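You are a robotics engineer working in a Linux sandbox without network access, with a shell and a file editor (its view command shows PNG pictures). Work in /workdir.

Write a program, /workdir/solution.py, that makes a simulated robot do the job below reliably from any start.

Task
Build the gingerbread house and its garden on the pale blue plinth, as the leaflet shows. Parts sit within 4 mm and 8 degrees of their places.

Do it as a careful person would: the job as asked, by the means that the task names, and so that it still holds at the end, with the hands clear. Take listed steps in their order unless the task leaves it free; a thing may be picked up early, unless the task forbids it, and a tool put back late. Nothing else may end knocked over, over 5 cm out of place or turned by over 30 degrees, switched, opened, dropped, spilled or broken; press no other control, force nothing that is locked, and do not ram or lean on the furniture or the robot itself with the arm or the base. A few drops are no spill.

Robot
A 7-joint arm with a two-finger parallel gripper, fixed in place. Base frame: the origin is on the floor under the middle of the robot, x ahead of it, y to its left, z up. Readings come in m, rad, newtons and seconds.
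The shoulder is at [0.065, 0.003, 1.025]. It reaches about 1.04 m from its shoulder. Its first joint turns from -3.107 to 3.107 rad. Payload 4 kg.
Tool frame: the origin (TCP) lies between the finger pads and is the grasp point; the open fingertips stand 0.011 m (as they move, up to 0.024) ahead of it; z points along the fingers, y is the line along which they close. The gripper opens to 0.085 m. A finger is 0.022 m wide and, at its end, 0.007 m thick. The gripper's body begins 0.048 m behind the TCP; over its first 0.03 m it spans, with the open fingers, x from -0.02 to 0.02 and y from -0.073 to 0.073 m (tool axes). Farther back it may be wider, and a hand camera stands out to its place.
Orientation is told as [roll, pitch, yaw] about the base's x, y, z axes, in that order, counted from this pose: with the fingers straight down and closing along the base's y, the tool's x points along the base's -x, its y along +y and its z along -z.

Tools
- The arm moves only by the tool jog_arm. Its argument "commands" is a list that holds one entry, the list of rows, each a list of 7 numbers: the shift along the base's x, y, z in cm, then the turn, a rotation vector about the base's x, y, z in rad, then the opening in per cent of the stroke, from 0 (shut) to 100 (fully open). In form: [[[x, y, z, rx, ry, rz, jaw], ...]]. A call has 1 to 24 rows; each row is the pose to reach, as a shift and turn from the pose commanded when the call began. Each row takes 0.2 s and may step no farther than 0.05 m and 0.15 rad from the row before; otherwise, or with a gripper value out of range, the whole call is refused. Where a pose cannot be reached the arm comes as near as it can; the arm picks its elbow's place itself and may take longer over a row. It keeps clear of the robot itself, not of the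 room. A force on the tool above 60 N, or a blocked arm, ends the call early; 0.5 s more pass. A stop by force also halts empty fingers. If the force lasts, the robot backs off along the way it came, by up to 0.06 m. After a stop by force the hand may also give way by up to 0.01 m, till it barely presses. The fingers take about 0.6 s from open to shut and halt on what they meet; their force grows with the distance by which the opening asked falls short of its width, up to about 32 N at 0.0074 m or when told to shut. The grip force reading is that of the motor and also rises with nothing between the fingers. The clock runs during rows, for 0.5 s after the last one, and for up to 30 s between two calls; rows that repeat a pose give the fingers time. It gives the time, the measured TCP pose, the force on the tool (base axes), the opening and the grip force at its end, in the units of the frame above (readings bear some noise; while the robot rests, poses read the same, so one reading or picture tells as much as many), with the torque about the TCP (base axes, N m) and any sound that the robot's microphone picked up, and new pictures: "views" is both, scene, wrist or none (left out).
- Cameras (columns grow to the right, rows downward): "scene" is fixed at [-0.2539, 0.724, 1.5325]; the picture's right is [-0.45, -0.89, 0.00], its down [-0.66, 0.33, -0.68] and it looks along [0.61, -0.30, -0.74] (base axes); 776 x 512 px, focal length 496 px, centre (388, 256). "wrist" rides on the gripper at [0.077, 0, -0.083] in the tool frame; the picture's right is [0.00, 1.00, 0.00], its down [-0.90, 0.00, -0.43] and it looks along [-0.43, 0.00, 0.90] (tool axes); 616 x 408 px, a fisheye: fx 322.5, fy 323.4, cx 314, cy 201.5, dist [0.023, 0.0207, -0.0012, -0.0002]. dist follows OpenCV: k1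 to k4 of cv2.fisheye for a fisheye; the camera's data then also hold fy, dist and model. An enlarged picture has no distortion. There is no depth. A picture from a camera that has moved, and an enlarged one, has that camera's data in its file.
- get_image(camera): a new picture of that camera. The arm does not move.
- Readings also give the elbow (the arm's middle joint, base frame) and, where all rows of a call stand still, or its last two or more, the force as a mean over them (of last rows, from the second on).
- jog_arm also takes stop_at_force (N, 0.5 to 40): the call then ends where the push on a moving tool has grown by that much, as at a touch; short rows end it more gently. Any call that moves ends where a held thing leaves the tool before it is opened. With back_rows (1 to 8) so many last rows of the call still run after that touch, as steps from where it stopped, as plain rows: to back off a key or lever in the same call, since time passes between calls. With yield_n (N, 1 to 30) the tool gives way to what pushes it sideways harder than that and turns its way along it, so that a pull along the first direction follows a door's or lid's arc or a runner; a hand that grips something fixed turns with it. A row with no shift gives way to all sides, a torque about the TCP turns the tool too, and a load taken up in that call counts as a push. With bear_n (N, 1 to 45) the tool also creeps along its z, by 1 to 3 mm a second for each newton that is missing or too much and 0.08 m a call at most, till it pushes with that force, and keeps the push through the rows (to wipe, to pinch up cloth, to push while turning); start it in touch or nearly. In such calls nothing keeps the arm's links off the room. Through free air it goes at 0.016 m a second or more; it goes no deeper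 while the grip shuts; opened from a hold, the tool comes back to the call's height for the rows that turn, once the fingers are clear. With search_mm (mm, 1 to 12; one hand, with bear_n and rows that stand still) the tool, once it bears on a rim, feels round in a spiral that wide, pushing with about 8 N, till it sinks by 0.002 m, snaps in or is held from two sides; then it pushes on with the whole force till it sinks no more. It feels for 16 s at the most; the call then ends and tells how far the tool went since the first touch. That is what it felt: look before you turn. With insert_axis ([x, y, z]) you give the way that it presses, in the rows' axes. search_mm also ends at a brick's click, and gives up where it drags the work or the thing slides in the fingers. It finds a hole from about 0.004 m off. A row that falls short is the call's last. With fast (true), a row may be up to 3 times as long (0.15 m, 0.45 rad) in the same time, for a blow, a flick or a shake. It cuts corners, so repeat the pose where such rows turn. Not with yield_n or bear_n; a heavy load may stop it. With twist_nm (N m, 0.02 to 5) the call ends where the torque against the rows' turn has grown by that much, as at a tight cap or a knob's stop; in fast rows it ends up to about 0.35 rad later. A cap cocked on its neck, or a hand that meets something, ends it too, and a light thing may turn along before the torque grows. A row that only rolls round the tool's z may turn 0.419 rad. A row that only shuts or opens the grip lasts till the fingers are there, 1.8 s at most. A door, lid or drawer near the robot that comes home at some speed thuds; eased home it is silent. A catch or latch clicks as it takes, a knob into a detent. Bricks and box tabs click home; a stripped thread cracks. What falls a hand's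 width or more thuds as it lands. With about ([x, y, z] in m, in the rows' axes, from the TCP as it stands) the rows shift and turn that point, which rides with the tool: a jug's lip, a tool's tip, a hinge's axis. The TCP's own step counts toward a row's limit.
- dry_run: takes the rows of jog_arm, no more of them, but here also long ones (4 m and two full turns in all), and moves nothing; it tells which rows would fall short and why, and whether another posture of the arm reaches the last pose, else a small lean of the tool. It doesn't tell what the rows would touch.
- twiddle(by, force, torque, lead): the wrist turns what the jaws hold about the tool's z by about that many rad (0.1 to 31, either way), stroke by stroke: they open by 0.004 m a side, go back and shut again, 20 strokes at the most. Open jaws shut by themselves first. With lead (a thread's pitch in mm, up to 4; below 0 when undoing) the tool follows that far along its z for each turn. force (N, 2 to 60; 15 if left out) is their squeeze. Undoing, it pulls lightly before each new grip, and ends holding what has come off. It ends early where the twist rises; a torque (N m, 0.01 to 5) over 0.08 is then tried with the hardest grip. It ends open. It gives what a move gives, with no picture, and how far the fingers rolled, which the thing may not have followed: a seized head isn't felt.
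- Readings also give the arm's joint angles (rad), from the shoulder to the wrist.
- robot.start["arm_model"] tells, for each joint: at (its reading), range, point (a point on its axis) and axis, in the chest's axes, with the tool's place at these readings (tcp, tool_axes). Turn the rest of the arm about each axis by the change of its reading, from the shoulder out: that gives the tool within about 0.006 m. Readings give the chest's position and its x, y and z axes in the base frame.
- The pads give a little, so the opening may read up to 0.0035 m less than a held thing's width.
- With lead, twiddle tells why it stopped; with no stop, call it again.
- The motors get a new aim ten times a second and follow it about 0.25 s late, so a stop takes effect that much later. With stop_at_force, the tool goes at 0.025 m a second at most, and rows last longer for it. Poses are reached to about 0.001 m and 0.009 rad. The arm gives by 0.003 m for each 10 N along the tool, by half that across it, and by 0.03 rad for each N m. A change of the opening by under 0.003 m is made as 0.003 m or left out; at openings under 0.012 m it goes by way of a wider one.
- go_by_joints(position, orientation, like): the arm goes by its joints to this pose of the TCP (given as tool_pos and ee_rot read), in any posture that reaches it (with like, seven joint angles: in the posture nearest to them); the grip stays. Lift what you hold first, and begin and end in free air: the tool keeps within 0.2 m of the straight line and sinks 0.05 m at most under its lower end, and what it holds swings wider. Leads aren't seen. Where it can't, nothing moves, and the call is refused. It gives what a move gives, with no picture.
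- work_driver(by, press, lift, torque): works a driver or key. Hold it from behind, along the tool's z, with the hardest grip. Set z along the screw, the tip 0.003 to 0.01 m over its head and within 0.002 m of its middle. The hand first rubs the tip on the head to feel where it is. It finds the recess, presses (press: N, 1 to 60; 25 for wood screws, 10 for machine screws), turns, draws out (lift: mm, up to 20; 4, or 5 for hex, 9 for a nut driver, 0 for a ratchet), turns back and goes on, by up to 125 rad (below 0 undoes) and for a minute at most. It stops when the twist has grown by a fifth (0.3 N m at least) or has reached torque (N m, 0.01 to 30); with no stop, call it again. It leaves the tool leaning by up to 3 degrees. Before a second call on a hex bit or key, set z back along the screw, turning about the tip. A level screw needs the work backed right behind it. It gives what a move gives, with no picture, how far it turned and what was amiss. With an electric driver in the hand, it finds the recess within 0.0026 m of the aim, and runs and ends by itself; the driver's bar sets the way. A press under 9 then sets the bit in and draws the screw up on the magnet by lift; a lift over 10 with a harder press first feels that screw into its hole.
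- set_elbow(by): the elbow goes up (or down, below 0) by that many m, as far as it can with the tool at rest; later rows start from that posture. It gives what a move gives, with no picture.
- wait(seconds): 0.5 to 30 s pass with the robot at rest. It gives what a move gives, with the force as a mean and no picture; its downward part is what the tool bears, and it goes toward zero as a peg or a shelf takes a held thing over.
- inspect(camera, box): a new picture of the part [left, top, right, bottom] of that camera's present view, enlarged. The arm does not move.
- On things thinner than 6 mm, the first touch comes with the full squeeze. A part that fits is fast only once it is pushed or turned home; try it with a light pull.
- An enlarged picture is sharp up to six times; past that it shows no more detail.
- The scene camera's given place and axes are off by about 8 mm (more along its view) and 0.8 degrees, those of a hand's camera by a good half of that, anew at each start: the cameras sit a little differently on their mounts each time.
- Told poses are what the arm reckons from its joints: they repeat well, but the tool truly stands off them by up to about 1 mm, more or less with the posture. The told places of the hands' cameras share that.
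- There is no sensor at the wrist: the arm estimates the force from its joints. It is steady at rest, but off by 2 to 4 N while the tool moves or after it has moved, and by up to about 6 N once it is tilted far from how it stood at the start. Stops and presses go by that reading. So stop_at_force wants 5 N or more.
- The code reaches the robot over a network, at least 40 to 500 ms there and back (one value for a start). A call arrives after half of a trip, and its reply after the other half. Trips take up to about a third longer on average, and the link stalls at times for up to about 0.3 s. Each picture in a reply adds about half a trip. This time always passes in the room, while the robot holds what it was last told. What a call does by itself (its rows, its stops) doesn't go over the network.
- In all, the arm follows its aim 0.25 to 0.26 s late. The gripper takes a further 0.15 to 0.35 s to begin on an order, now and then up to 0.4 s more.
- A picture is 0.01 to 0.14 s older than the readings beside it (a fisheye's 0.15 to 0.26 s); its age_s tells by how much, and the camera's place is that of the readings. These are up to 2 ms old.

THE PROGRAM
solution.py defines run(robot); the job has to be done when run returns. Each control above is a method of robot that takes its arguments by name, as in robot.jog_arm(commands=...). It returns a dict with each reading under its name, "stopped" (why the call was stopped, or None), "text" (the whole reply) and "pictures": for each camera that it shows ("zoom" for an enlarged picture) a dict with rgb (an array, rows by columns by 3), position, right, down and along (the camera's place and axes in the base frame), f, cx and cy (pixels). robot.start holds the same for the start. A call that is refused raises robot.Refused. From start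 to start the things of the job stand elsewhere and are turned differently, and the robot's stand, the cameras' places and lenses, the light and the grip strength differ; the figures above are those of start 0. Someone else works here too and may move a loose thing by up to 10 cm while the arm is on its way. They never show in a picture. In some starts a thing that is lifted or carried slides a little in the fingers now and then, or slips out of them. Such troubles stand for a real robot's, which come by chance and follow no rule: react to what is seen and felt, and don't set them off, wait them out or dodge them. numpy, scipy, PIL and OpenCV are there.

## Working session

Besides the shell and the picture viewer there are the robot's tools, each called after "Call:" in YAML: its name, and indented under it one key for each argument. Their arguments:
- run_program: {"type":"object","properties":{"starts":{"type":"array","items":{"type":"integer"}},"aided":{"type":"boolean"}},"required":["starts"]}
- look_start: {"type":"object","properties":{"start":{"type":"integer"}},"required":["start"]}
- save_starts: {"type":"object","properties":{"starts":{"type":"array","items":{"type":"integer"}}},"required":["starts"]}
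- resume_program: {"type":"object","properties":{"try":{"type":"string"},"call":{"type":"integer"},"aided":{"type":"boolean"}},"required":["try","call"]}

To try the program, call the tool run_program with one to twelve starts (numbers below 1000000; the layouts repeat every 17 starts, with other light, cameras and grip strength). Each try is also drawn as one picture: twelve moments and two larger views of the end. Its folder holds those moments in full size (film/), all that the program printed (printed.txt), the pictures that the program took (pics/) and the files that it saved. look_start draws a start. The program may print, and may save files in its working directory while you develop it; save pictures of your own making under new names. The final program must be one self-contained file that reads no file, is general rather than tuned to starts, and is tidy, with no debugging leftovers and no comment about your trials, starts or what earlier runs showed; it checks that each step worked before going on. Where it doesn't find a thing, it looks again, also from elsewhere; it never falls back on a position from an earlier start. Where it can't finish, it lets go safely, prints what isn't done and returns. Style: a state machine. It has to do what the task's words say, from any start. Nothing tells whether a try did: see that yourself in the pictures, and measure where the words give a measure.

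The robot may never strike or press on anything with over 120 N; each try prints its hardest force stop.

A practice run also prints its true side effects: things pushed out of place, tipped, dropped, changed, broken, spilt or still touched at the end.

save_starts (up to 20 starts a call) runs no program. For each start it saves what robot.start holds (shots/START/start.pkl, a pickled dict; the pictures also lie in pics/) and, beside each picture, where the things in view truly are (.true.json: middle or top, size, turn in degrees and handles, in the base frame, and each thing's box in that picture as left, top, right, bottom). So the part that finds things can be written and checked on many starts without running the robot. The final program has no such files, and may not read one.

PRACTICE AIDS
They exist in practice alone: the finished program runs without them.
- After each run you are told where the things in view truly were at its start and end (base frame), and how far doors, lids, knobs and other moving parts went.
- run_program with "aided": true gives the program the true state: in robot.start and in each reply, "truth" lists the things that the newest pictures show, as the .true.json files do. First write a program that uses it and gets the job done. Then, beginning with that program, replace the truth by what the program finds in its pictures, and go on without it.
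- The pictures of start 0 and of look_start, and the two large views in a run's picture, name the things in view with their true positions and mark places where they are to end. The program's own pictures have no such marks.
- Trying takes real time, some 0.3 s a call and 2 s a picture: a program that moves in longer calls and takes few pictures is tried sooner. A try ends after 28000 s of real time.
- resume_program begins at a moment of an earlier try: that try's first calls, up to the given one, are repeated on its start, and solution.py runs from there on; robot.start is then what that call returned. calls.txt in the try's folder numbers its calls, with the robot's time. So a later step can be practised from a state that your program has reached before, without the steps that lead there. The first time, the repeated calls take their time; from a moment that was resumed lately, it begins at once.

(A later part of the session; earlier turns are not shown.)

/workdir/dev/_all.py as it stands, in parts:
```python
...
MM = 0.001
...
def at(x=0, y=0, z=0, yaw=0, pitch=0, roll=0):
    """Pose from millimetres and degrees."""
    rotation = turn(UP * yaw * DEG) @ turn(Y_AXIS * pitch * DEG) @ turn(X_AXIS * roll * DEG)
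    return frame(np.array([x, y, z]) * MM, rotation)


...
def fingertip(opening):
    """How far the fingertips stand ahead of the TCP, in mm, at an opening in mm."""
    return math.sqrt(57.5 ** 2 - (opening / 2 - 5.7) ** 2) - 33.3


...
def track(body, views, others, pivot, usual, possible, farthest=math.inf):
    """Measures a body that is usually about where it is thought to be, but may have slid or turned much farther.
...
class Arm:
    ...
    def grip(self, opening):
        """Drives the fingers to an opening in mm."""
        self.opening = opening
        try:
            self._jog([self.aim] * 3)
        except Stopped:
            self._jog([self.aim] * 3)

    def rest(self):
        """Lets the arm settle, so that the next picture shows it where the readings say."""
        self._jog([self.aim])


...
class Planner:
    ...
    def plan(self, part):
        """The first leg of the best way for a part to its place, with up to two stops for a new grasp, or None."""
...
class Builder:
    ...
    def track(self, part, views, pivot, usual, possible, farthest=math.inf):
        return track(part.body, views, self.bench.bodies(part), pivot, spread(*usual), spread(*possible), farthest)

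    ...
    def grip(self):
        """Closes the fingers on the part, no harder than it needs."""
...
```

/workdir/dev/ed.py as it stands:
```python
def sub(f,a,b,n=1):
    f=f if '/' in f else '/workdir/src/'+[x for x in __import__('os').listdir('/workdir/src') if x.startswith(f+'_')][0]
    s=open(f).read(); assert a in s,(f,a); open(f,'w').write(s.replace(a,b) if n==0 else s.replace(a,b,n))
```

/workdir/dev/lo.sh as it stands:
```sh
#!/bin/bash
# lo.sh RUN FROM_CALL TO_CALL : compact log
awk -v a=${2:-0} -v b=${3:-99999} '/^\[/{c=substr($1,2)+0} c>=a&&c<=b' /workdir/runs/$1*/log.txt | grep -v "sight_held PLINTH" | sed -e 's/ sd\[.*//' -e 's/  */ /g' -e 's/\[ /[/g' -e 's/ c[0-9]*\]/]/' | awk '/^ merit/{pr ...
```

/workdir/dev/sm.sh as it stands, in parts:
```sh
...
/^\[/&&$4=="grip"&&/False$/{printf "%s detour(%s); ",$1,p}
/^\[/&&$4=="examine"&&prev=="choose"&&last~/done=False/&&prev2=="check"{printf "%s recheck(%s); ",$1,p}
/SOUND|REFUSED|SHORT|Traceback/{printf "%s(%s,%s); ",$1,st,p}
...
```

```bash
cd /workdir && dev/lo.sh 028_start66 673 790 200 | grep -v "^$" | sed -e 's/jog_arm stopped in row//' -e 's/the force on the tool changed by as much as was aske/F/' -e 's/ done=False//' -e 's/sight_held //' | head -64; dev/lo.sh 028_start44 680 765 200 | sed -e 's/jog_arm stopped in row//' -e 's/the force on the tool changed by as much as was aske/F/' -e 's/ done=False//' -e 's/sight_held //' | grep -v "\] align" | head -44
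```

```text
[673 t900] choose purple gumdrop w27.2 g0.0 F[1. 0. -0.] off[-0.8 0.1 1.3][-0.5 -1.2 0.3] done=True
[673 t900] reach right candy stick w27.2 g0.0 F[1. 0. -0.] 
 fit186 sight_part CANDY m0.47 d[-0.3 -0.3 0. ][0.1 -0. 0. ]
[679 t915] grip w23.2 g0.0 F[1. 0. 1.] plan 0.1 g0.0 pk0.0 z[0. -0. -1.] x[0.5 0.9 0. ] -> z[0. -0. -1.] x[1. -0. -0.] r2 True
 fit187 sight_part CANDY m0.46 d[-0.3 0. 0.1][-0.1 -0.1 -0. ]
 ask 8.0 -> 10.0/24.5
[682 t918] lift w10.0 g24.5 F[2. -1. -0.] 
[683 t921] carry w10.0 g24.3 F[1. -1. -1.] 
[684 t924] approach w10.0 g23.8 F[1. 0. 0.] 
 fit189 CANDY m0.27 d[-0.6 -0. -1.1][-0.2 -0.2 -0. ]
[690 t929] align w10.0 g24.0 F[1. -0. -1.] off[-0.4 0.1 40.5][-0. -0.2 0.2]
 fit191 CANDY m0.27 d[-0.1 -0.5 1.4][-0.2 1.2 0.1]
[694 t930] insert w10.0 g24.7 F[1. -0. -1.] off[0.3 -0. 17.9][-0.2 1. 0.2]
 fit193 CANDY m0.27 d[0.1 -0.2 5. ][-0.1 2.7 -0. ]
[700 t935] withdraw w10.0 g24.9 F[-1. -2. -0.] off[-0.4 -0.3 13.6][0.1 3. 0.3]
[701 t938] align w10.0 g23.6 F[1. -1. -0.] off[-0.4 -0.3 13.6][0.1 3. 0.3]
 fit195 CANDY m0.33 d[-0.1 0.3 0.5][-0.1 -0.7 0. ]
[706 t941] align w10.0 g23.9 F[0. -3. 1.] off[-0.5 -0.5 18. ][0. 2. 0.2]
 fit197 CANDY m0.36 d[0.1 -0.4 0.1][-0.3 -0.3 -0. ]
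[710 t942] insert w10.0 g24.0 F[1. -1. -0.] off[-0.3 -0.2 17.8][-0.3 -0.1 -0.2]
 fit199 CANDY m0.19 d[-0.6 0. 0.6][0. -0.7 -0. ]
 STOPPED  5: F [0.3353, 0.2497, 0.7924] [0.5, -0.3, -0.7] 0.01 25.0
 fit201 CANDY m0.14 d[0.3 0.2 -0.1][-0. -0.3 0. ]
[721 t951] withdraw w10.0 g24.0 F[1. 0. -1.] off[0.6 -0.1 6.7][-0.2 -0.8 -0.2]
[722 t953] align w10.0 g24.3 F[1. -0. -2.] off[0.6 -0.1 6.7][-0.2 -0.8 -0.2]
 fit203 CANDY m0.41 d[-1.1 -0.2 -0. ][-0.3 1.7 0. ]
[726 t954] insert w10.0 g23.8 F[1. -0. -2.] off[-0.6 -0.4 17.5][-0.4 1. -0.2]
 fit205 CANDY m0.21 d[-0.5 0.1 1.6][-0. -2.1 -0.1]
 STOPPED  4: F [0.3354, 0.2502, 0.7925] [-0.8, -1.3, 1.3] 0.01 24.0
 fit207 CANDY m0.18 d[-0.7 0. 0.6][-0. -0.3 -0. ]
[737 t963] withdraw w10.0 g24.1 F[0. -3. 1.] off[-0.7 0.2 8.3][0.1 -1.6 0. ]
[738 t966] align w10.0 g24.2 F[0. -3. -2.] off[-0.7 0.2 8.3][0.1 -1.6 0. ]
 fit209 CANDY m0.32 d[0.1 -0.5 -1.8][-0.2 2. 0.1]
[742 t966] insert w10.0 g23.3 F[0. -3. -2.] off[-0.5 -0.1 15.9][-0.2 0.5 0.2]
 fit211 CANDY m0.17 d[0.4 0.3 0.7][0.2 -1.8 -0.1]
 STOPPED  5: F [0.3374, 0.2507, 0.7926] [-1.4, -1.9, 0.6] 0.01 24.1
 fit213 CANDY m0.19 d[-0.9 0. 0.3][-0. 0.5 -0. ]
[753 t975] withdraw w10.0 g23.5 F[-1. -2. 0.] off[0.3 -0.3 7.7][0.8 -0.8 -0.2]
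[754 t978] align w10.0 g23.8 F[-1. -2. -0.] off[0.3 -0.3 7.7][0.8 -0.8 -0.2]
 fit215 CANDY m0.32 d[-1. 0. -1.3][-0.1 1.9 -0. ]
[758 t978] insert w10.0 g24.2 F[-1. -2. -0.] off[0.2 -0.6 17. ][0.5 0.7 -0.2]
 fit217 CANDY m0.21 d[-0.4 -0.1 0.4][-0.1 -0.1 -0. ]
 STOPPED  4: F [0.3373, 0.2524, 0.7929] [-0.6, -2.5, 1.3] 0.01 23.7
 fit219 CANDY m0.16 d[-0.1 0.3 0.2][0.1 -0.1 -0.1]
[769 t987] withdraw w10.0 g24.3 F[-0. -4. 1.] off[0.5 0.3 7.5][-0.2 -0.1 0.2]
[770 t990] align w10.0 g23.7 F[1. -2. -2.] off[0.5 0.3 7.5][-0.2 -0.1 0.2]
 fit221 CANDY m0.33 d[-0.8 -0.3 -0.3][-0.1 0.6 0.1]
[774 t991] insert w10.0 g23.6 F[1. -2. -2.] off[0.5 0.2 16.4][-0.3 0.4 0.2]
 fit223 CANDY m0.16 d[-0.2 0.3 -0.2][-0. 0.7 -0.1]
 STOPPED  5: F [0.3388, 0.2533, 0.7927] [-1.4, -3.7, 0.3] 0.01 24.0
 fit225 CANDY m0.19 d[-0.5 0.2 -0.1][0.2 0.4 -0.1]
[785 t1000] withdraw w10.0 g24.4 F[-1. -4. -0.] off[1.3 0.2 6.8][0.3 0.3 -0.6]
[786 t1002] set_aside w10.0 g24.1 F[1. -1. -0.] 
[787 t1004] carry w10.0 g23.8 F[0. -1. -2.] 
[789 t1010] approach w10.0 g24.0 F[2. -1. -1.] 
 fit226 CANDY m0.45 d[-1.1 -0.4 0.5][-0.2 2. 0.1]

[682 t871] choose purple gumdrop w27.2 g0.1 F[-2. 2. -2.] off[-1.2 -0.8 0.4][0.6 -2. 0.1] done=True
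[682 t871] reach right candy stick w27.2 g0.1 F[-2. 2. -2.] 
 fit185 sight_part CANDY m0.47 d[0. 0.8 -0. ][-0.1 0. -0. ]
[686 t880] grip w23.2 g0.0 F[-1. 1. -1.] plan 0.0 g0.0 pk0.0 z[-0. -0. -1.] x[1. -0.3 -0. ] -> z[-0. -0. -1.] x[1. 0. 0.] r2 True
 fit186 sight_part CANDY m0.43 d[-0.4 -0. 0.1][0.1 -0.1 -0. ]
 ask 8.0 -> 9.9/16.4
[689 t883] lift w9.9 g16.4 F[-1. 1. -1.] 
[690 t885] carry w9.9 g16.3 F[-1. 1. -2.] 
[691 t888] approach w9.9 g16.4 F[-0. 0. -2.] 
 fit188 CANDY m0.40 d[-0.3 0.5 1.7][0.2 1.5 -0. ]
 fit190 CANDY m0.33 d[0. -0. 0.2][-0.3 0.5 0. ]
[701 t894] insert w9.9 g16.7 F[-0. 1. -0.] off[-0. 0.4 17.1][-0.3 0.7 -0.1]
 STOPPED  6: F [0.3701, 0.2856, 0.8042] [-1.0, 0.4, -0.6] 0.0099 16.5
 fit192 CANDY m0.33 d[-0.4 0. 0. ][-0.2 0.6 -0. ]
[707 t899] withdraw w9.9 g16.7 F[-1. 0. -1.] off[0.2 0.3 13.3][-0. 0.6 -0. ]
 fit194 CANDY m0.35 d[0.1 -0.2 0.2][-0.2 0.3 -0. ]
[712 t902] insert w9.9 g16.7 F[-1. 2. -2.] off[-0.1 0.3 17.7][-0.1 0.7 -0. ]
 STOPPED  5: F [0.3702, 0.2847, 0.8041] [-0.1, 1.6, 0.7] 0.0099 16.4
 fit196 CANDY m0.38 d[0. -0.2 0.1][-0.2 0.4 -0. ]
[718 t906] withdraw w9.9 g16.3 F[-0. 2. 0.] off[0. -0.7 13.6][-0.3 0.6 -0.1]
 fit198 CANDY m0.36 d[-0. -0.1 0.2][-0. 0.1 -0. ]
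[723 t909] insert w9.9 g16.4 F[-0. 2. -2.] off[-0.4 -0.7 17.8][-0.3 0.5 -0.2]
 STOPPED  6: F [0.3701, 0.284, 0.8041] [-0.7, 1.9, -0.1] 0.0099 16.3
 fit200 CANDY m0.36 d[-0.1 0.1 -0.1][-0. 0.3 -0. ]
[729 t914] withdraw w9.9 g16.9 F[-1. 2. -0.] off[-0. -0.6 13.7][0.1 0.1 0.3]
 fit202 CANDY m0.39 d[-0.1 -0. 0.3][-0. 0.5 -0.1]
[734 t917] insert w9.9 g16.0 F[-1. 0. -2.] off[-0.2 -0.6 17.2][0.1 0.5 0.2]
 STOPPED  6: F [0.3689, 0.2848, 0.8039] [0.2, 1.0, 0.6] 0.0099 15.9
 fit204 CANDY m0.38 d[-0.4 0.1 0.2][0.1 0.2 -0. ]
[740 t922] withdraw w9.9 g16.3 F[0. 1. 0.] off[-0. 0.7 13.8][-0. 0.1 -0.3]
 fit206 CANDY m0.38 d[0.2 -0.2 -0.3][0. 0.1 -0. ]
[745 t925] insert w9.9 g16.5 F[-1. 1. -1.] off[-0.3 0.8 17.4][0. 0.1 -0.3]
 STOPPED  6: F [0.3702, 0.2855, 0.804] [-0.2, 1.5, 0.8] 0.0099 16.2
 fit208 CANDY m0.35 d[0.3 0.2 -0.1][0. -0.3 -0.1]
[751 t930] withdraw w9.9 g16.0 F[-0. 2. 0.] off[1.5 0.4 13.7][0. -0.2 -0.3]
 fit210 CANDY m0.40 d[-0.3 -0.1 0.1][-0. -0. -0.]
 fit212 CANDY m0.38 d[-0.2 0.3 0.1][0.3 -0.1 -0.1]
[761 t936] insert w9.9 g16.5 F[0. 1. -1.] off[0.1 -0.6 17.2][0.2 -0.1 0.1]
 fit214 CANDY m0.27 d[-0.1 0. -0.4][-0. -0.3 -0. ]
 fit216 CANDY m0.18 d[-0.1 0. -0. ][0.2 0. -0. ]
```

```bash
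cd /workdir/dev && python rl.py 028_start66 189 193 243 p=1 s=420 c=3 && for d in ../runs/02[3468]_*; do grep -h -A2 "\] approach" $d/log.txt | grep "sight_held CANDY" | head -2; done | sed -e 's/.*CANDY m//' -e 's/[d\[]/ /g' -e 's/\]/ /g' | python -c "
import sys,numpy as np
np.set_printoptions(suppress=True,linewidth=200)
a=np.array([l.split() for l in sys.stdin],float);print(len(a),a.mean(0).round(2),a.std(0).round(2),np.abs(a).max(0));print(np.sort(a[:,3]))"
```

```text
70 [ 0.37  0.17 -0.06  0.64 -0.06  0.15  0.02] [0.05 0.79 0.43 0.75 0.28 0.57 0.1 ] [0.51 2.1  1.   2.9  0.8  3.1  0.4 ]
[-1.3 -1.2 -1.1 -0.8 -0.7 -0.4 -0.3 -0.3 -0.3 -0.2 -0.2 -0.   0.1  0.2  0.2  0.2  0.2  0.3  0.3  0.3  0.3  0.3  0.4  0.4  0.4  0.5  0.5  0.5  0.5  0.5  0.6  0.6  0.6  0.7  0.7  0.7  0.7  0.8  0.8
  0.8  0.8  0.9  0.9  0.9  0.9  1.   1.   1.   1.   1.   1.   1.1  1.1  1.2  1.2  1.2  1.2  1.3  1.3  1.3  1.3  1.4  1.4  1.4  1.5  1.6  1.7  1.9  2.   2.9]
```

View /workdir/pics/m.png

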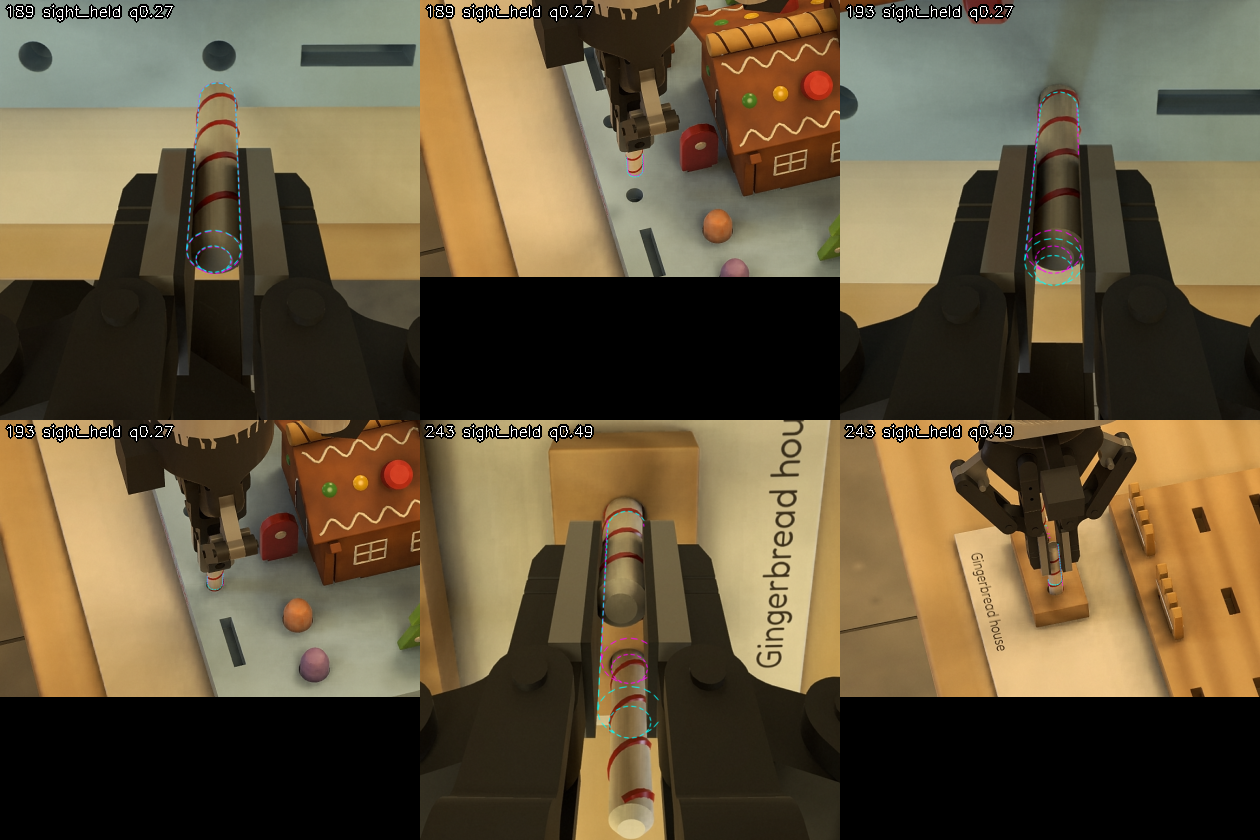

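```bash
cd /workdir/dev && cat > e4.py <<'E'
from ed import sub
sub('f','''# A grip is a width in mm, how many mm short of it the jaws are driven at each try, and the force that then holds.
Grip = collections.namedtuple("Grip", "width shortfalls firm")''','''# A grip is a width in mm, how many mm short of it the jaws are driven at each try, the force that then holds,
# and how freely the part may shift in it.
Grip = collections.namedtuple("Grip", "width shortfalls firm play", defaults=[1.0])''')
sub('f','''# Plates break and gumdrops dent in a hard grip, so the jaws only just close on them.  The wafer roll gives a little.
''','''# Plates break and gumdrops dent in a hard grip, so the jaws only just close on them.  The wafer roll gives a little.
# A candy stick is hard to see between the fingers, but bears a grip in which it hardly shifts.
''')
sub('f','CANDY_GRIP = Grip(10, (2.0,) * 3, 2.8)','CANDY_GRIP = Grip(10, (3.0, 3.5, 4.0), 9.0, 0.25)')
sub('i','''        pads = tool @ at(z=fingertip(self.plan.grasp.grip.width) - 8)
        merit, pose = self.track(part, views, pads, (1.5, 0.4, 1.5, 0.7, 2.5, 1.2), (4, 0.4, 4, 0.7, 6, 1.5), 14 * MM)
''','''        usual, possible = grip.play * np.array([(1.5, 0.4, 1.5, 0.7, 2.5, 1.2), (4, 0.4, 4, 0.7, 6, 1.5)])
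        pads = tool @ at(z=fingertip(grip.width) - 8)
        merit, pose = self.track(part, views, pads, usual, possible, grip.play * 14 * MM)
''')
sub('i','''        part, arm = self.part, self.arm
        arm.rest()
        self.drift''','''        part, arm, grip = self.part, self.arm, self.plan.grasp.grip
        arm.rest()
        self.drift''')
E
python e4.py; cd ..; cat > dev/lc.sh <<'E'
#!/bin/bash
/workdir/dev/lo.sh $1 $2 $3 ${4:-150} | grep -v "^$" | sed -e 's/jog_arm stopped in row//' -e 's/the force on the tool changed by as much as was aske/F/' -e 's/ done=False//' -e 's/sight_held //' -e 's/\. /.0 /g' -e 's/ t[0-9]*\]/]/'
E
chmod +x dev/lc.sh; dev/lc.sh 028_start53 645 735 | grep -v "\] align" | head -42
```

```text
[646] grip w19.6 g0.1 F[-1.0 3.0 2.] plan 0.8 g0.5 pk0.2 z[-0.0 -0.4 -0.9] x[0.0 -0.9 0.4] -> z[-0.0 -0.4 -0.9] x[0.0 -0.9 0.4] r2 True
 fit167 sight_part FIGURE m0.82 d[-0.3 -0.1 0.2][-0.2 0.4 -0.0 ]
 ask 6.2 -> 6.8/3.5
[649] lift w6.8 g3.5 F[-1.0 3.0 2.] 
[650] carry w6.8 g4.1 F[-1.0 2.0 -1.] 
[653] approach w6.8 g4.3 F[-0.0 2.0 2.] 
 fit169 FIGURE m0.58 d[-0.8 -0.5 -0.9][0.4 0.5 0.2]
 fit171 FIGURE m0.58 d[-1.0 0.1 -1.5][0.1 1.9 0.4]
[663] insert w6.8 g4.0 F[-1.0 2.0 2.] off[-1.3 -0.5 15.9][0.1 2.0 0.5]
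 fit173 FIGURE m0.61 d[-0.3 -0.7 0.4][-0.0 0.5 0.1]
 fit175 FIGURE m0.51 d[-4.2 0.3 2.0 ][0.3 2.0 -0.1]
[674] withdraw w6.8 g3.6 F[-0.0 3.0 5.] off[-5.1 0.6 4.0 ][0.2 2.5 -0.2]
 fit177 FIGURE m0.58 d[0.5 0.2 4.0 ][0.2 -1.9 -0.0 ]
 fit179 FIGURE m0.60 d[1.0 -0.2 1.3][-0.2 -1.8 0.2]
[684] insert w6.8 g4.6 F[-1.0 2.0 1.] off[0.5 0.5 18.7][0.1 -1.7 0.4]
 fit181 FIGURE m0.63 d[0.8 -0.1 1.2][-0.3 -0.9 0.1]
 fit183 FIGURE m0.66 d[-0.2 0.4 7.6][0.1 -6.8 -0.5]
[695] withdraw w6.8 g3.9 F[-2.0 5.0 4.] off[-1.1 0.3 9.4][0.0 -7.4 -0.4]
 fit185 FIGURE m0.61 d[-0.1 0.0 -0.4][0.2 -0.1 0.0 ]
 fit187 FIGURE m0.65 d[-0.3 0.2 -0.2][0.3 0.2 -0.1]
[705] insert w6.8 g3.7 F[-0.0 0.0 2.] off[-0.5 0.4 17.4][0.3 0.2 0.1]
 fit189 FIGURE m0.66 d[-0.1 0.2 0.8][-0.3 -2.4 0.2]
 SHORT [-0.001 -0.001 -0.003 0.006 -0.003 -0.001] [1.4 0.95 0.25 1.29 0.05 1.05 -2.04] [1.27 0.94 0.0 1.28 0.28 1.07 -2.2 ]
 fit191 FIGURE m0.60 d[1.4 -0.6 7.3][-0.3 -13.3 0.6]
[716] withdraw w6.8 g3.9 F[-1.0 3.0 5.] off[-2.1 0.1 9.4][-0.2 -14.8 0.9]
 fit193 FIGURE m0.64 d[2.8 -0.4 -0.5][-0.1 -4.7 -0.0 ]
 fit195 FIGURE m0.44 d[-0.3 0.4 -0.6][0.0 1.1 -0.1]
[726] insert w6.8 g3.8 F[-1.0 0.0 -1.] off[-0.9 0.3 16.2][-0.2 0.9 0.1]
 fit197 FIGURE m0.43 d[-0.6 -0.1 -1.0 ][-0.0 -0.1 -0.0 ]
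 fit199 FIGURE m0.50 d[0.1 0.0 -0.6][-0.6 -0.8 -0.3]
```

```bash
cd /workdir; dev/lc.sh 028_start63 610 830 | grep -v "\] \(align\|lift\|carry\)" | head -90
```

```text
[615] reach orange gumdrop w16.0 g0.0 F[-1.0 -1.0 -0.] 
 fit166 sight_part ORANGE_GUMDROP m0.72 d[-0.3 -0.6 0.8][0.1 -1.3 0.0 ]
[621] grip w30.7 g0.2 F[-2.0 0.0 0.] plan 1.8 g0.5 pk0.0 z[0.3 0.2 -0.9] x[-0.8 -0.4 -0.4] -> z[0.1 0.4 -0.9] x[-0.2 -0.9 -0.4] r2 True
 fit167 sight_part ORANGE_GUMDROP m0.61 d[0.6 0.3 0.4][0.1 -0.5 -0.0 ]
 ask 16.8 -> 17.6/1.4
 STOPPED  3: the held thing left the tool; the commanded pose is [0.313, 0.4509, 0.7585] [-2.2, 0.0, 0.4] 0.0221 2.5
 ask 16.6 -> 17.6/2.3
[633] approach w17.6 g2.0 F[-2.0 -2.0 -0.] 
 fit169 ORANGE_GUMDROP m0.49 d[1.6 0.1 1.1][0.0 -2.4 -0.1]
 fit171 ORANGE_GUMDROP m0.32 d[1.2 0.1 0.5][-0.1 -1.8 -0.1]
[643] insert w17.6 g2.0 F[-1.0 -1.0 0.] off[0.7 0.1 17.8][-0.1 -1.9 -0.1]
 fit173 ORANGE_GUMDROP m0.26 d[-1.1 -0.3 2.7][0.0 -0.4 0.0 ]
[649] withdraw w17.6 g2.4 F[-2.0 -3.0 3.] off[-0.8 0.1 10.1][-0.1 -0.3 -0.0 ]
 fit175 ORANGE_GUMDROP m0.22 d[-0.1 -0.2 -0.1][0.0 0.3 0.1]
 fit177 ORANGE_GUMDROP m0.23 d[-0.3 -0.1 -0.2][-0.0 0.1 0.0 ]
[659] insert w17.6 g2.6 F[-1.0 -1.0 -1.] off[-0.8 -0.2 16.8][-0.1 0.0 0.0 ]
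 fit179 ORANGE_GUMDROP m0.46 d[-10.5 -0.3 -4.1][0.1 1.3 0.6]
[665] release w17.6 g3.1 F[-1.0 -3.0 0.] off[-10.1 -0.6 3.9][-0.1 1.2 0.7]
[667] check w27.2 g0.0 F[-1.0 -0.0 -2.] off[0.0 0.0 0.][0.0 0.0 0.]
 fit180 confirm ORANGE_GUMDROP m0.43 d[-1.5 -0.4 2.9][0.7 -1.2 0.1]
[670] choose orange gumdrop w27.2 g0.0 F[-1.0 -0.0 -2.] off[-1.5 -0.4 2.9][0.7 -1.2 0.1]
[670] examine orange gumdrop w27.2 g0.0 F[-1.0 -0.0 -2.] 
 fit181 examine ORANGE_GUMDROP m0.49 d[6.0 1.3 6.5][3.8 5.3 18.7]
 at_rest orange gumdrop m0.51 [-44.0 -76.0 15.] up[-0.1 -0.1 1.0 ] x[-1.0 0.3 -0.1]
 seated orange gumdrop m0.30 [-43.0 -70.0 4.] up[0.0 0.0 1.] x[1.0 0.0 0.]
[679] reach orange gumdrop w27.2 g0.0 F[-0.0 -0.0 -0.] 
 fit182 sight_part ORANGE_GUMDROP m0.43 d[-0.6 -0.4 -0.1][-0.1 -0.1 0.0 ]
[685] grip w31.4 g0.0 F[-1.0 -2.0 1.] plan 2.5 g0.5 pk0.7 z[0.2 0.4 -0.9] x[0.2 0.9 0.4] -> z[0.1 0.4 -0.9] x[0.2 0.9 0.4] r2 True
 fit183 sight_part ORANGE_GUMDROP m0.26 d[0.1 -0.0 0.0 ][0.2 0.1 -0.0 ]
[696] let_go w16.3 g0.1 F[-1.0 -2.0 1.] 
[698] choose orange gumdrop w31.4 g0.0 F[-2.0 -2.0 -2.] off[4.3 0.3 13.6][3.5 3.6 -0.6]
[698] examine orange gumdrop w31.4 g0.0 F[-2.0 -2.0 -2.] 
 fit184 examine ORANGE_GUMDROP m0.64 d[-1.3 0.3 -3.4][-0.2 4.0 0.2]
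[707] reach orange gumdrop w31.4 g0.1 F[-0.0 -0.0 0.] 
 fit185 sight_part ORANGE_GUMDROP m0.25 d[-5.3 0.5 0.5][0.1 -0.2 0.4]
[713] grip w31.4 g0.1 F[-1.0 -1.0 0.] plan 3.8 g0.2 pk1.4 z[0.1 0.3 -0.9] x[-0.2 -0.9 -0.3] -> z[0.2 0.1 -1.0 ] x[-0.8 -0.5 -0.2] r2 True
 fit186 sight_part ORANGE_GUMDROP m0.14 d[-2.0 -0.2 -0.4][-0.0 -0.3 0.0 ]
[724] let_go w16.3 g0.0 F[-1.0 -1.0 0.] 
[726] choose orange gumdrop w31.4 g0.0 F[-1.0 -2.0 -2.] off[-5.6 -6.0 13.9][0.0 -8.7 45.1]
[726] examine orange gumdrop w31.4 g0.0 F[-1.0 -2.0 -2.] 
 fit187 examine ORANGE_GUMDROP m0.65 d[4.9 0.3 -4.5][2.2 -1.3 0.6]
[736] reach orange gumdrop w31.4 g0.1 F[-1.0 0.0 0.] 
 fit188 sight_part ORANGE_GUMDROP m0.25 d[4.2 -0.2 -0.3][-0.2 0.4 -0.1]
[743] grip w31.4 g0.0 F[-2.0 -1.0 -0.] plan 4.6 g0.2 pk1.9 z[0.3 0.2 -0.9] x[-0.9 -0.2 -0.3] -> z[0.2 0.1 -1.0 ] x[-0.9 -0.3 -0.2] r2 True
 fit189 sight_part ORANGE_GUMDROP m0.12 d[1.9 0.5 -0.3][-0.1 0.3 -0.1]
 ask 16.6 -> 16.6/0.5
 ask 16.6 -> 16.6/0.8
[754] let_go w16.6 g0.1 F[-2.0 -1.0 -0.] 
[756] choose orange gumdrop w30.7 g0.1 F[-0.0 -0.0 -1.] off[5.4 2.3 13.5][-7.5 5.9 0.8]
[756] examine orange gumdrop w30.7 g0.1 F[-0.0 -0.0 -1.] 
 fit190 examine ORANGE_GUMDROP m0.47 d[-4.3 -0.2 -4.5][-3.0 1.2 0.4]
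 at_rest orange gumdrop m0.60 [-44.0 -76.0 15.] up[-0.0 -0.0 1.] x[-1.0 -0.2 -0.0 ]
 seated orange gumdrop m0.32 [-44.0 -72.0 3.] up[0.0 0.0 1.] x[1.0 -0.0 0.]
[766] reach orange gumdrop w30.7 g0.0 F[-1.0 1.0 0.] 
 fit191 sight_part ORANGE_GUMDROP m0.31 d[0.4 0.7 -0.1][0.0 0.0 -0.]
[771] grip w30.7 g0.1 F[-1.0 -0.0 0.] plan 3.9 g0.2 pk1.1 z[0.2 0.1 -1.0 ] x[0.9 0.2 0.2] -> z[0.2 0.1 -1.0 ] x[0.8 0.5 0.2] r2 True
 fit192 sight_part ORANGE_GUMDROP m0.23 d[0.7 -1.0 -0.1][0.1 0.0 0.0 ]
 ask 16.8 -> 17.3/0.3
 ask 16.6 -> 17.3/2.0
[781] approach w17.3 g1.7 F[-0.0 -1.0 0.] 
 fit194 ORANGE_GUMDROP m0.32 d[0.0 0.0 -0.6][0.1 -1.0 -0.0 ]
 fit196 ORANGE_GUMDROP m0.29 d[-0.3 -0.5 -0.6][0.0 -0.4 -0.2]
[791] insert w17.3 g1.6 F[0.0 -1.0 2.] off[-0.3 -0.4 16.9][-0.2 -0.6 -0.0 ]
 SHORT [0.001 0.001 -0.003 -0.005 0.003 -0.001] [-0.09 0.59 -0.18 2.2 0.09 0.18 0.38] [0.05 0.58 0.0 2.21 -0.47 0.2 0.92]
 fit198 ORANGE_GUMDROP m0.32 d[-0.8 -0.6 2.3][0.0 -0.8 -0.2]
[797] withdraw w18.9 g5.9 F[-0.0 -1.0 8.] off[-0.6 -1.8 13.0 ][-0.2 -1.0 -0.2]
 fit200 ORANGE_GUMDROP m0.31 d[0.4 0.2 1.1][0.1 -0.1 -0.0 ]
[802] recover w18.9 g5.7 F[-2.0 -0.0 -1.] 
 fit202 ORANGE_GUMDROP m0.35 d[0.3 0.1 0.6][0.1 -0.4 0.0 ]
 SHORT [0.001 0.0 -0.003 -0.006 0.003 -0.001] [-0.09 0.6 -0.18 2.2 0.09 0.18 0.38] [0.05 0.58 0.0 2.21 -0.46 0.19 0.91]
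 STOPPED  8: the held thing left the tool; the commanded pose is [0.4517, 0.0495, 0.7988] [-0.8, 0.2, -1.3] 0.0157 0.1
[809] recover w15.7 g0.1 F[-1.0 0.0 -1.] 
 fit204 ORANGE_GUMDROP m0.20 d[6.7 0.4 -9.1][0.4 -6.4 0.1]
[813] lost w15.7 g0.1 F[0.0 -1.0 -1.] 
[815] search orange gumdrop w27.5 g0.1 F[-0.0 -0.0 -2.] 
 at_rest orange gumdrop m0.60 [-45.0 -71.0 9.] up[-0.0 0.1 1.0 ] x[0.1 -1.0 -0.0 ]
 at_rest orange gumdrop m0.17 [-51.0 -68.0 15.] up[-0.1 -0.0 1.0 ] x[-0.5 -0.9 -0.1]
 at_rest orange gumdrop m0.07 [-30.0 -73.0 9.] up[-1.0 -0.0 -0.] x[-0.0 0.0 -1.]
 locate orange gumdrop m0.60 [-45.0 -71.0 9.] up[-0.0 0.1 1.0 ] x[0.1 -1.0 -0.0 ]
 seated orange gumdrop m0.54 [-45.0 -71.0 8.] up[0.1 -0.0 1.0 ] x[1.0 0.0 0.1]
[828] examine orange gumdrop w27.5 g0.0 F[-2.0 -1.0 0.] 
 fit205 examine ORANGE_GUMDROP m0.67 d[0.2 1.2 0.9][4.5 1.6 0.2]
```

```bash
cd /workdir/dev && python rl.py 028_start63 169 173 179 p=1 s=400 c=6 && cp ../pics/m.png ../pics/m1.png && python rl.py 028_start53 171 175 177 p=1 s=400 c=6 && python - <<'E'
import cv2,numpy as np
a,b=cv2.imread('/workdir/pics/m1.png'),cv2.imread('/workdir/pics/m.png')
def re(x):
    w=x.shape[1]//6;t=[x[:,i*w:(i+1)*w] for i in range(6)];return np.vstack([np.hstack(t[0::2]),np.hstack(t[1::2])[:270]])
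a,b=re(a),re(b);W=min(a.shape[1],b.shape[1]);cv2.imwrite('/workdir/pics/m.png',np.vstack([a[:,:W],b[:,:W]]))
E
python t38.py 028 | head -9
```

```text
rack x z | hand x z | align x z | inserted x z | seated x z
DOOR_GABLE    10 [-0.2 -0.4 -0.2  0.2 -0.1 -0.  -0.2  0.6 -0.2  0.7] sd [0.4 0.2 0.5 0.6 0.3 0.4 0.5 0.7 0.6 0.8]
WINDOW_GABLE  10 [-0.  -0.5 -0.1  1.1  0.1  0.  -0.3  1.   0.1  1.4] sd [0.5 0.3 0.7 0.4 0.4 0.3 1.2 0.4 0.8 0.6]
WALL          18 [-0.7 -0.4  0.3  1.   0.  -0.3  0.   1.  -0.1  1. ] sd [0.2 0.3 0.6 1.1 0.5 0.5 0.3 0.5 0.4 0.7]
DARK_TREE     20 [-0.8 -0.7  0.3  0.3 -0.2 -0.2 -0.4  0.2  0.3 -0.3] sd [0.4 0.2 0.6 0.6 0.4 0.3 0.7 0.3 0.8 1. ]
LIGHT_TREE    20 [-1.   0.1  0.2  0.8  0.   0.2 -0.   0.1 -0.  -0.2] sd [0.7 0.  0.6 0.9 0.3 0.3 0.5 0.3 0.3 0.6]
DOOR          10 [ 0.   0.1  0.3  0.9 -0.1  0.1  0.1  1.1 -0.1  0.9] sd [0.6 0.3 0.6 0.5 0.2 0.2 0.3 0.3 0.4 0.7]
FIGURE        9 [-0.9  0.5 -0.2 -0.1 -0.1 -0.3 -0.6  0.6 -0.5  0.7] sd [0.9 0.1 0.6 0.6 0.3 0.2 0.7 0.5 0.7 0.8]
FENCE         16 [ 0.   0.  -1.1 -0.3 -0.1  0.1  0.   0.6 -0.5  0.3] sd [0.7 0.2 0.9 0.8 0.7 0.4 0.7 0.5 1.2 1.2]
```

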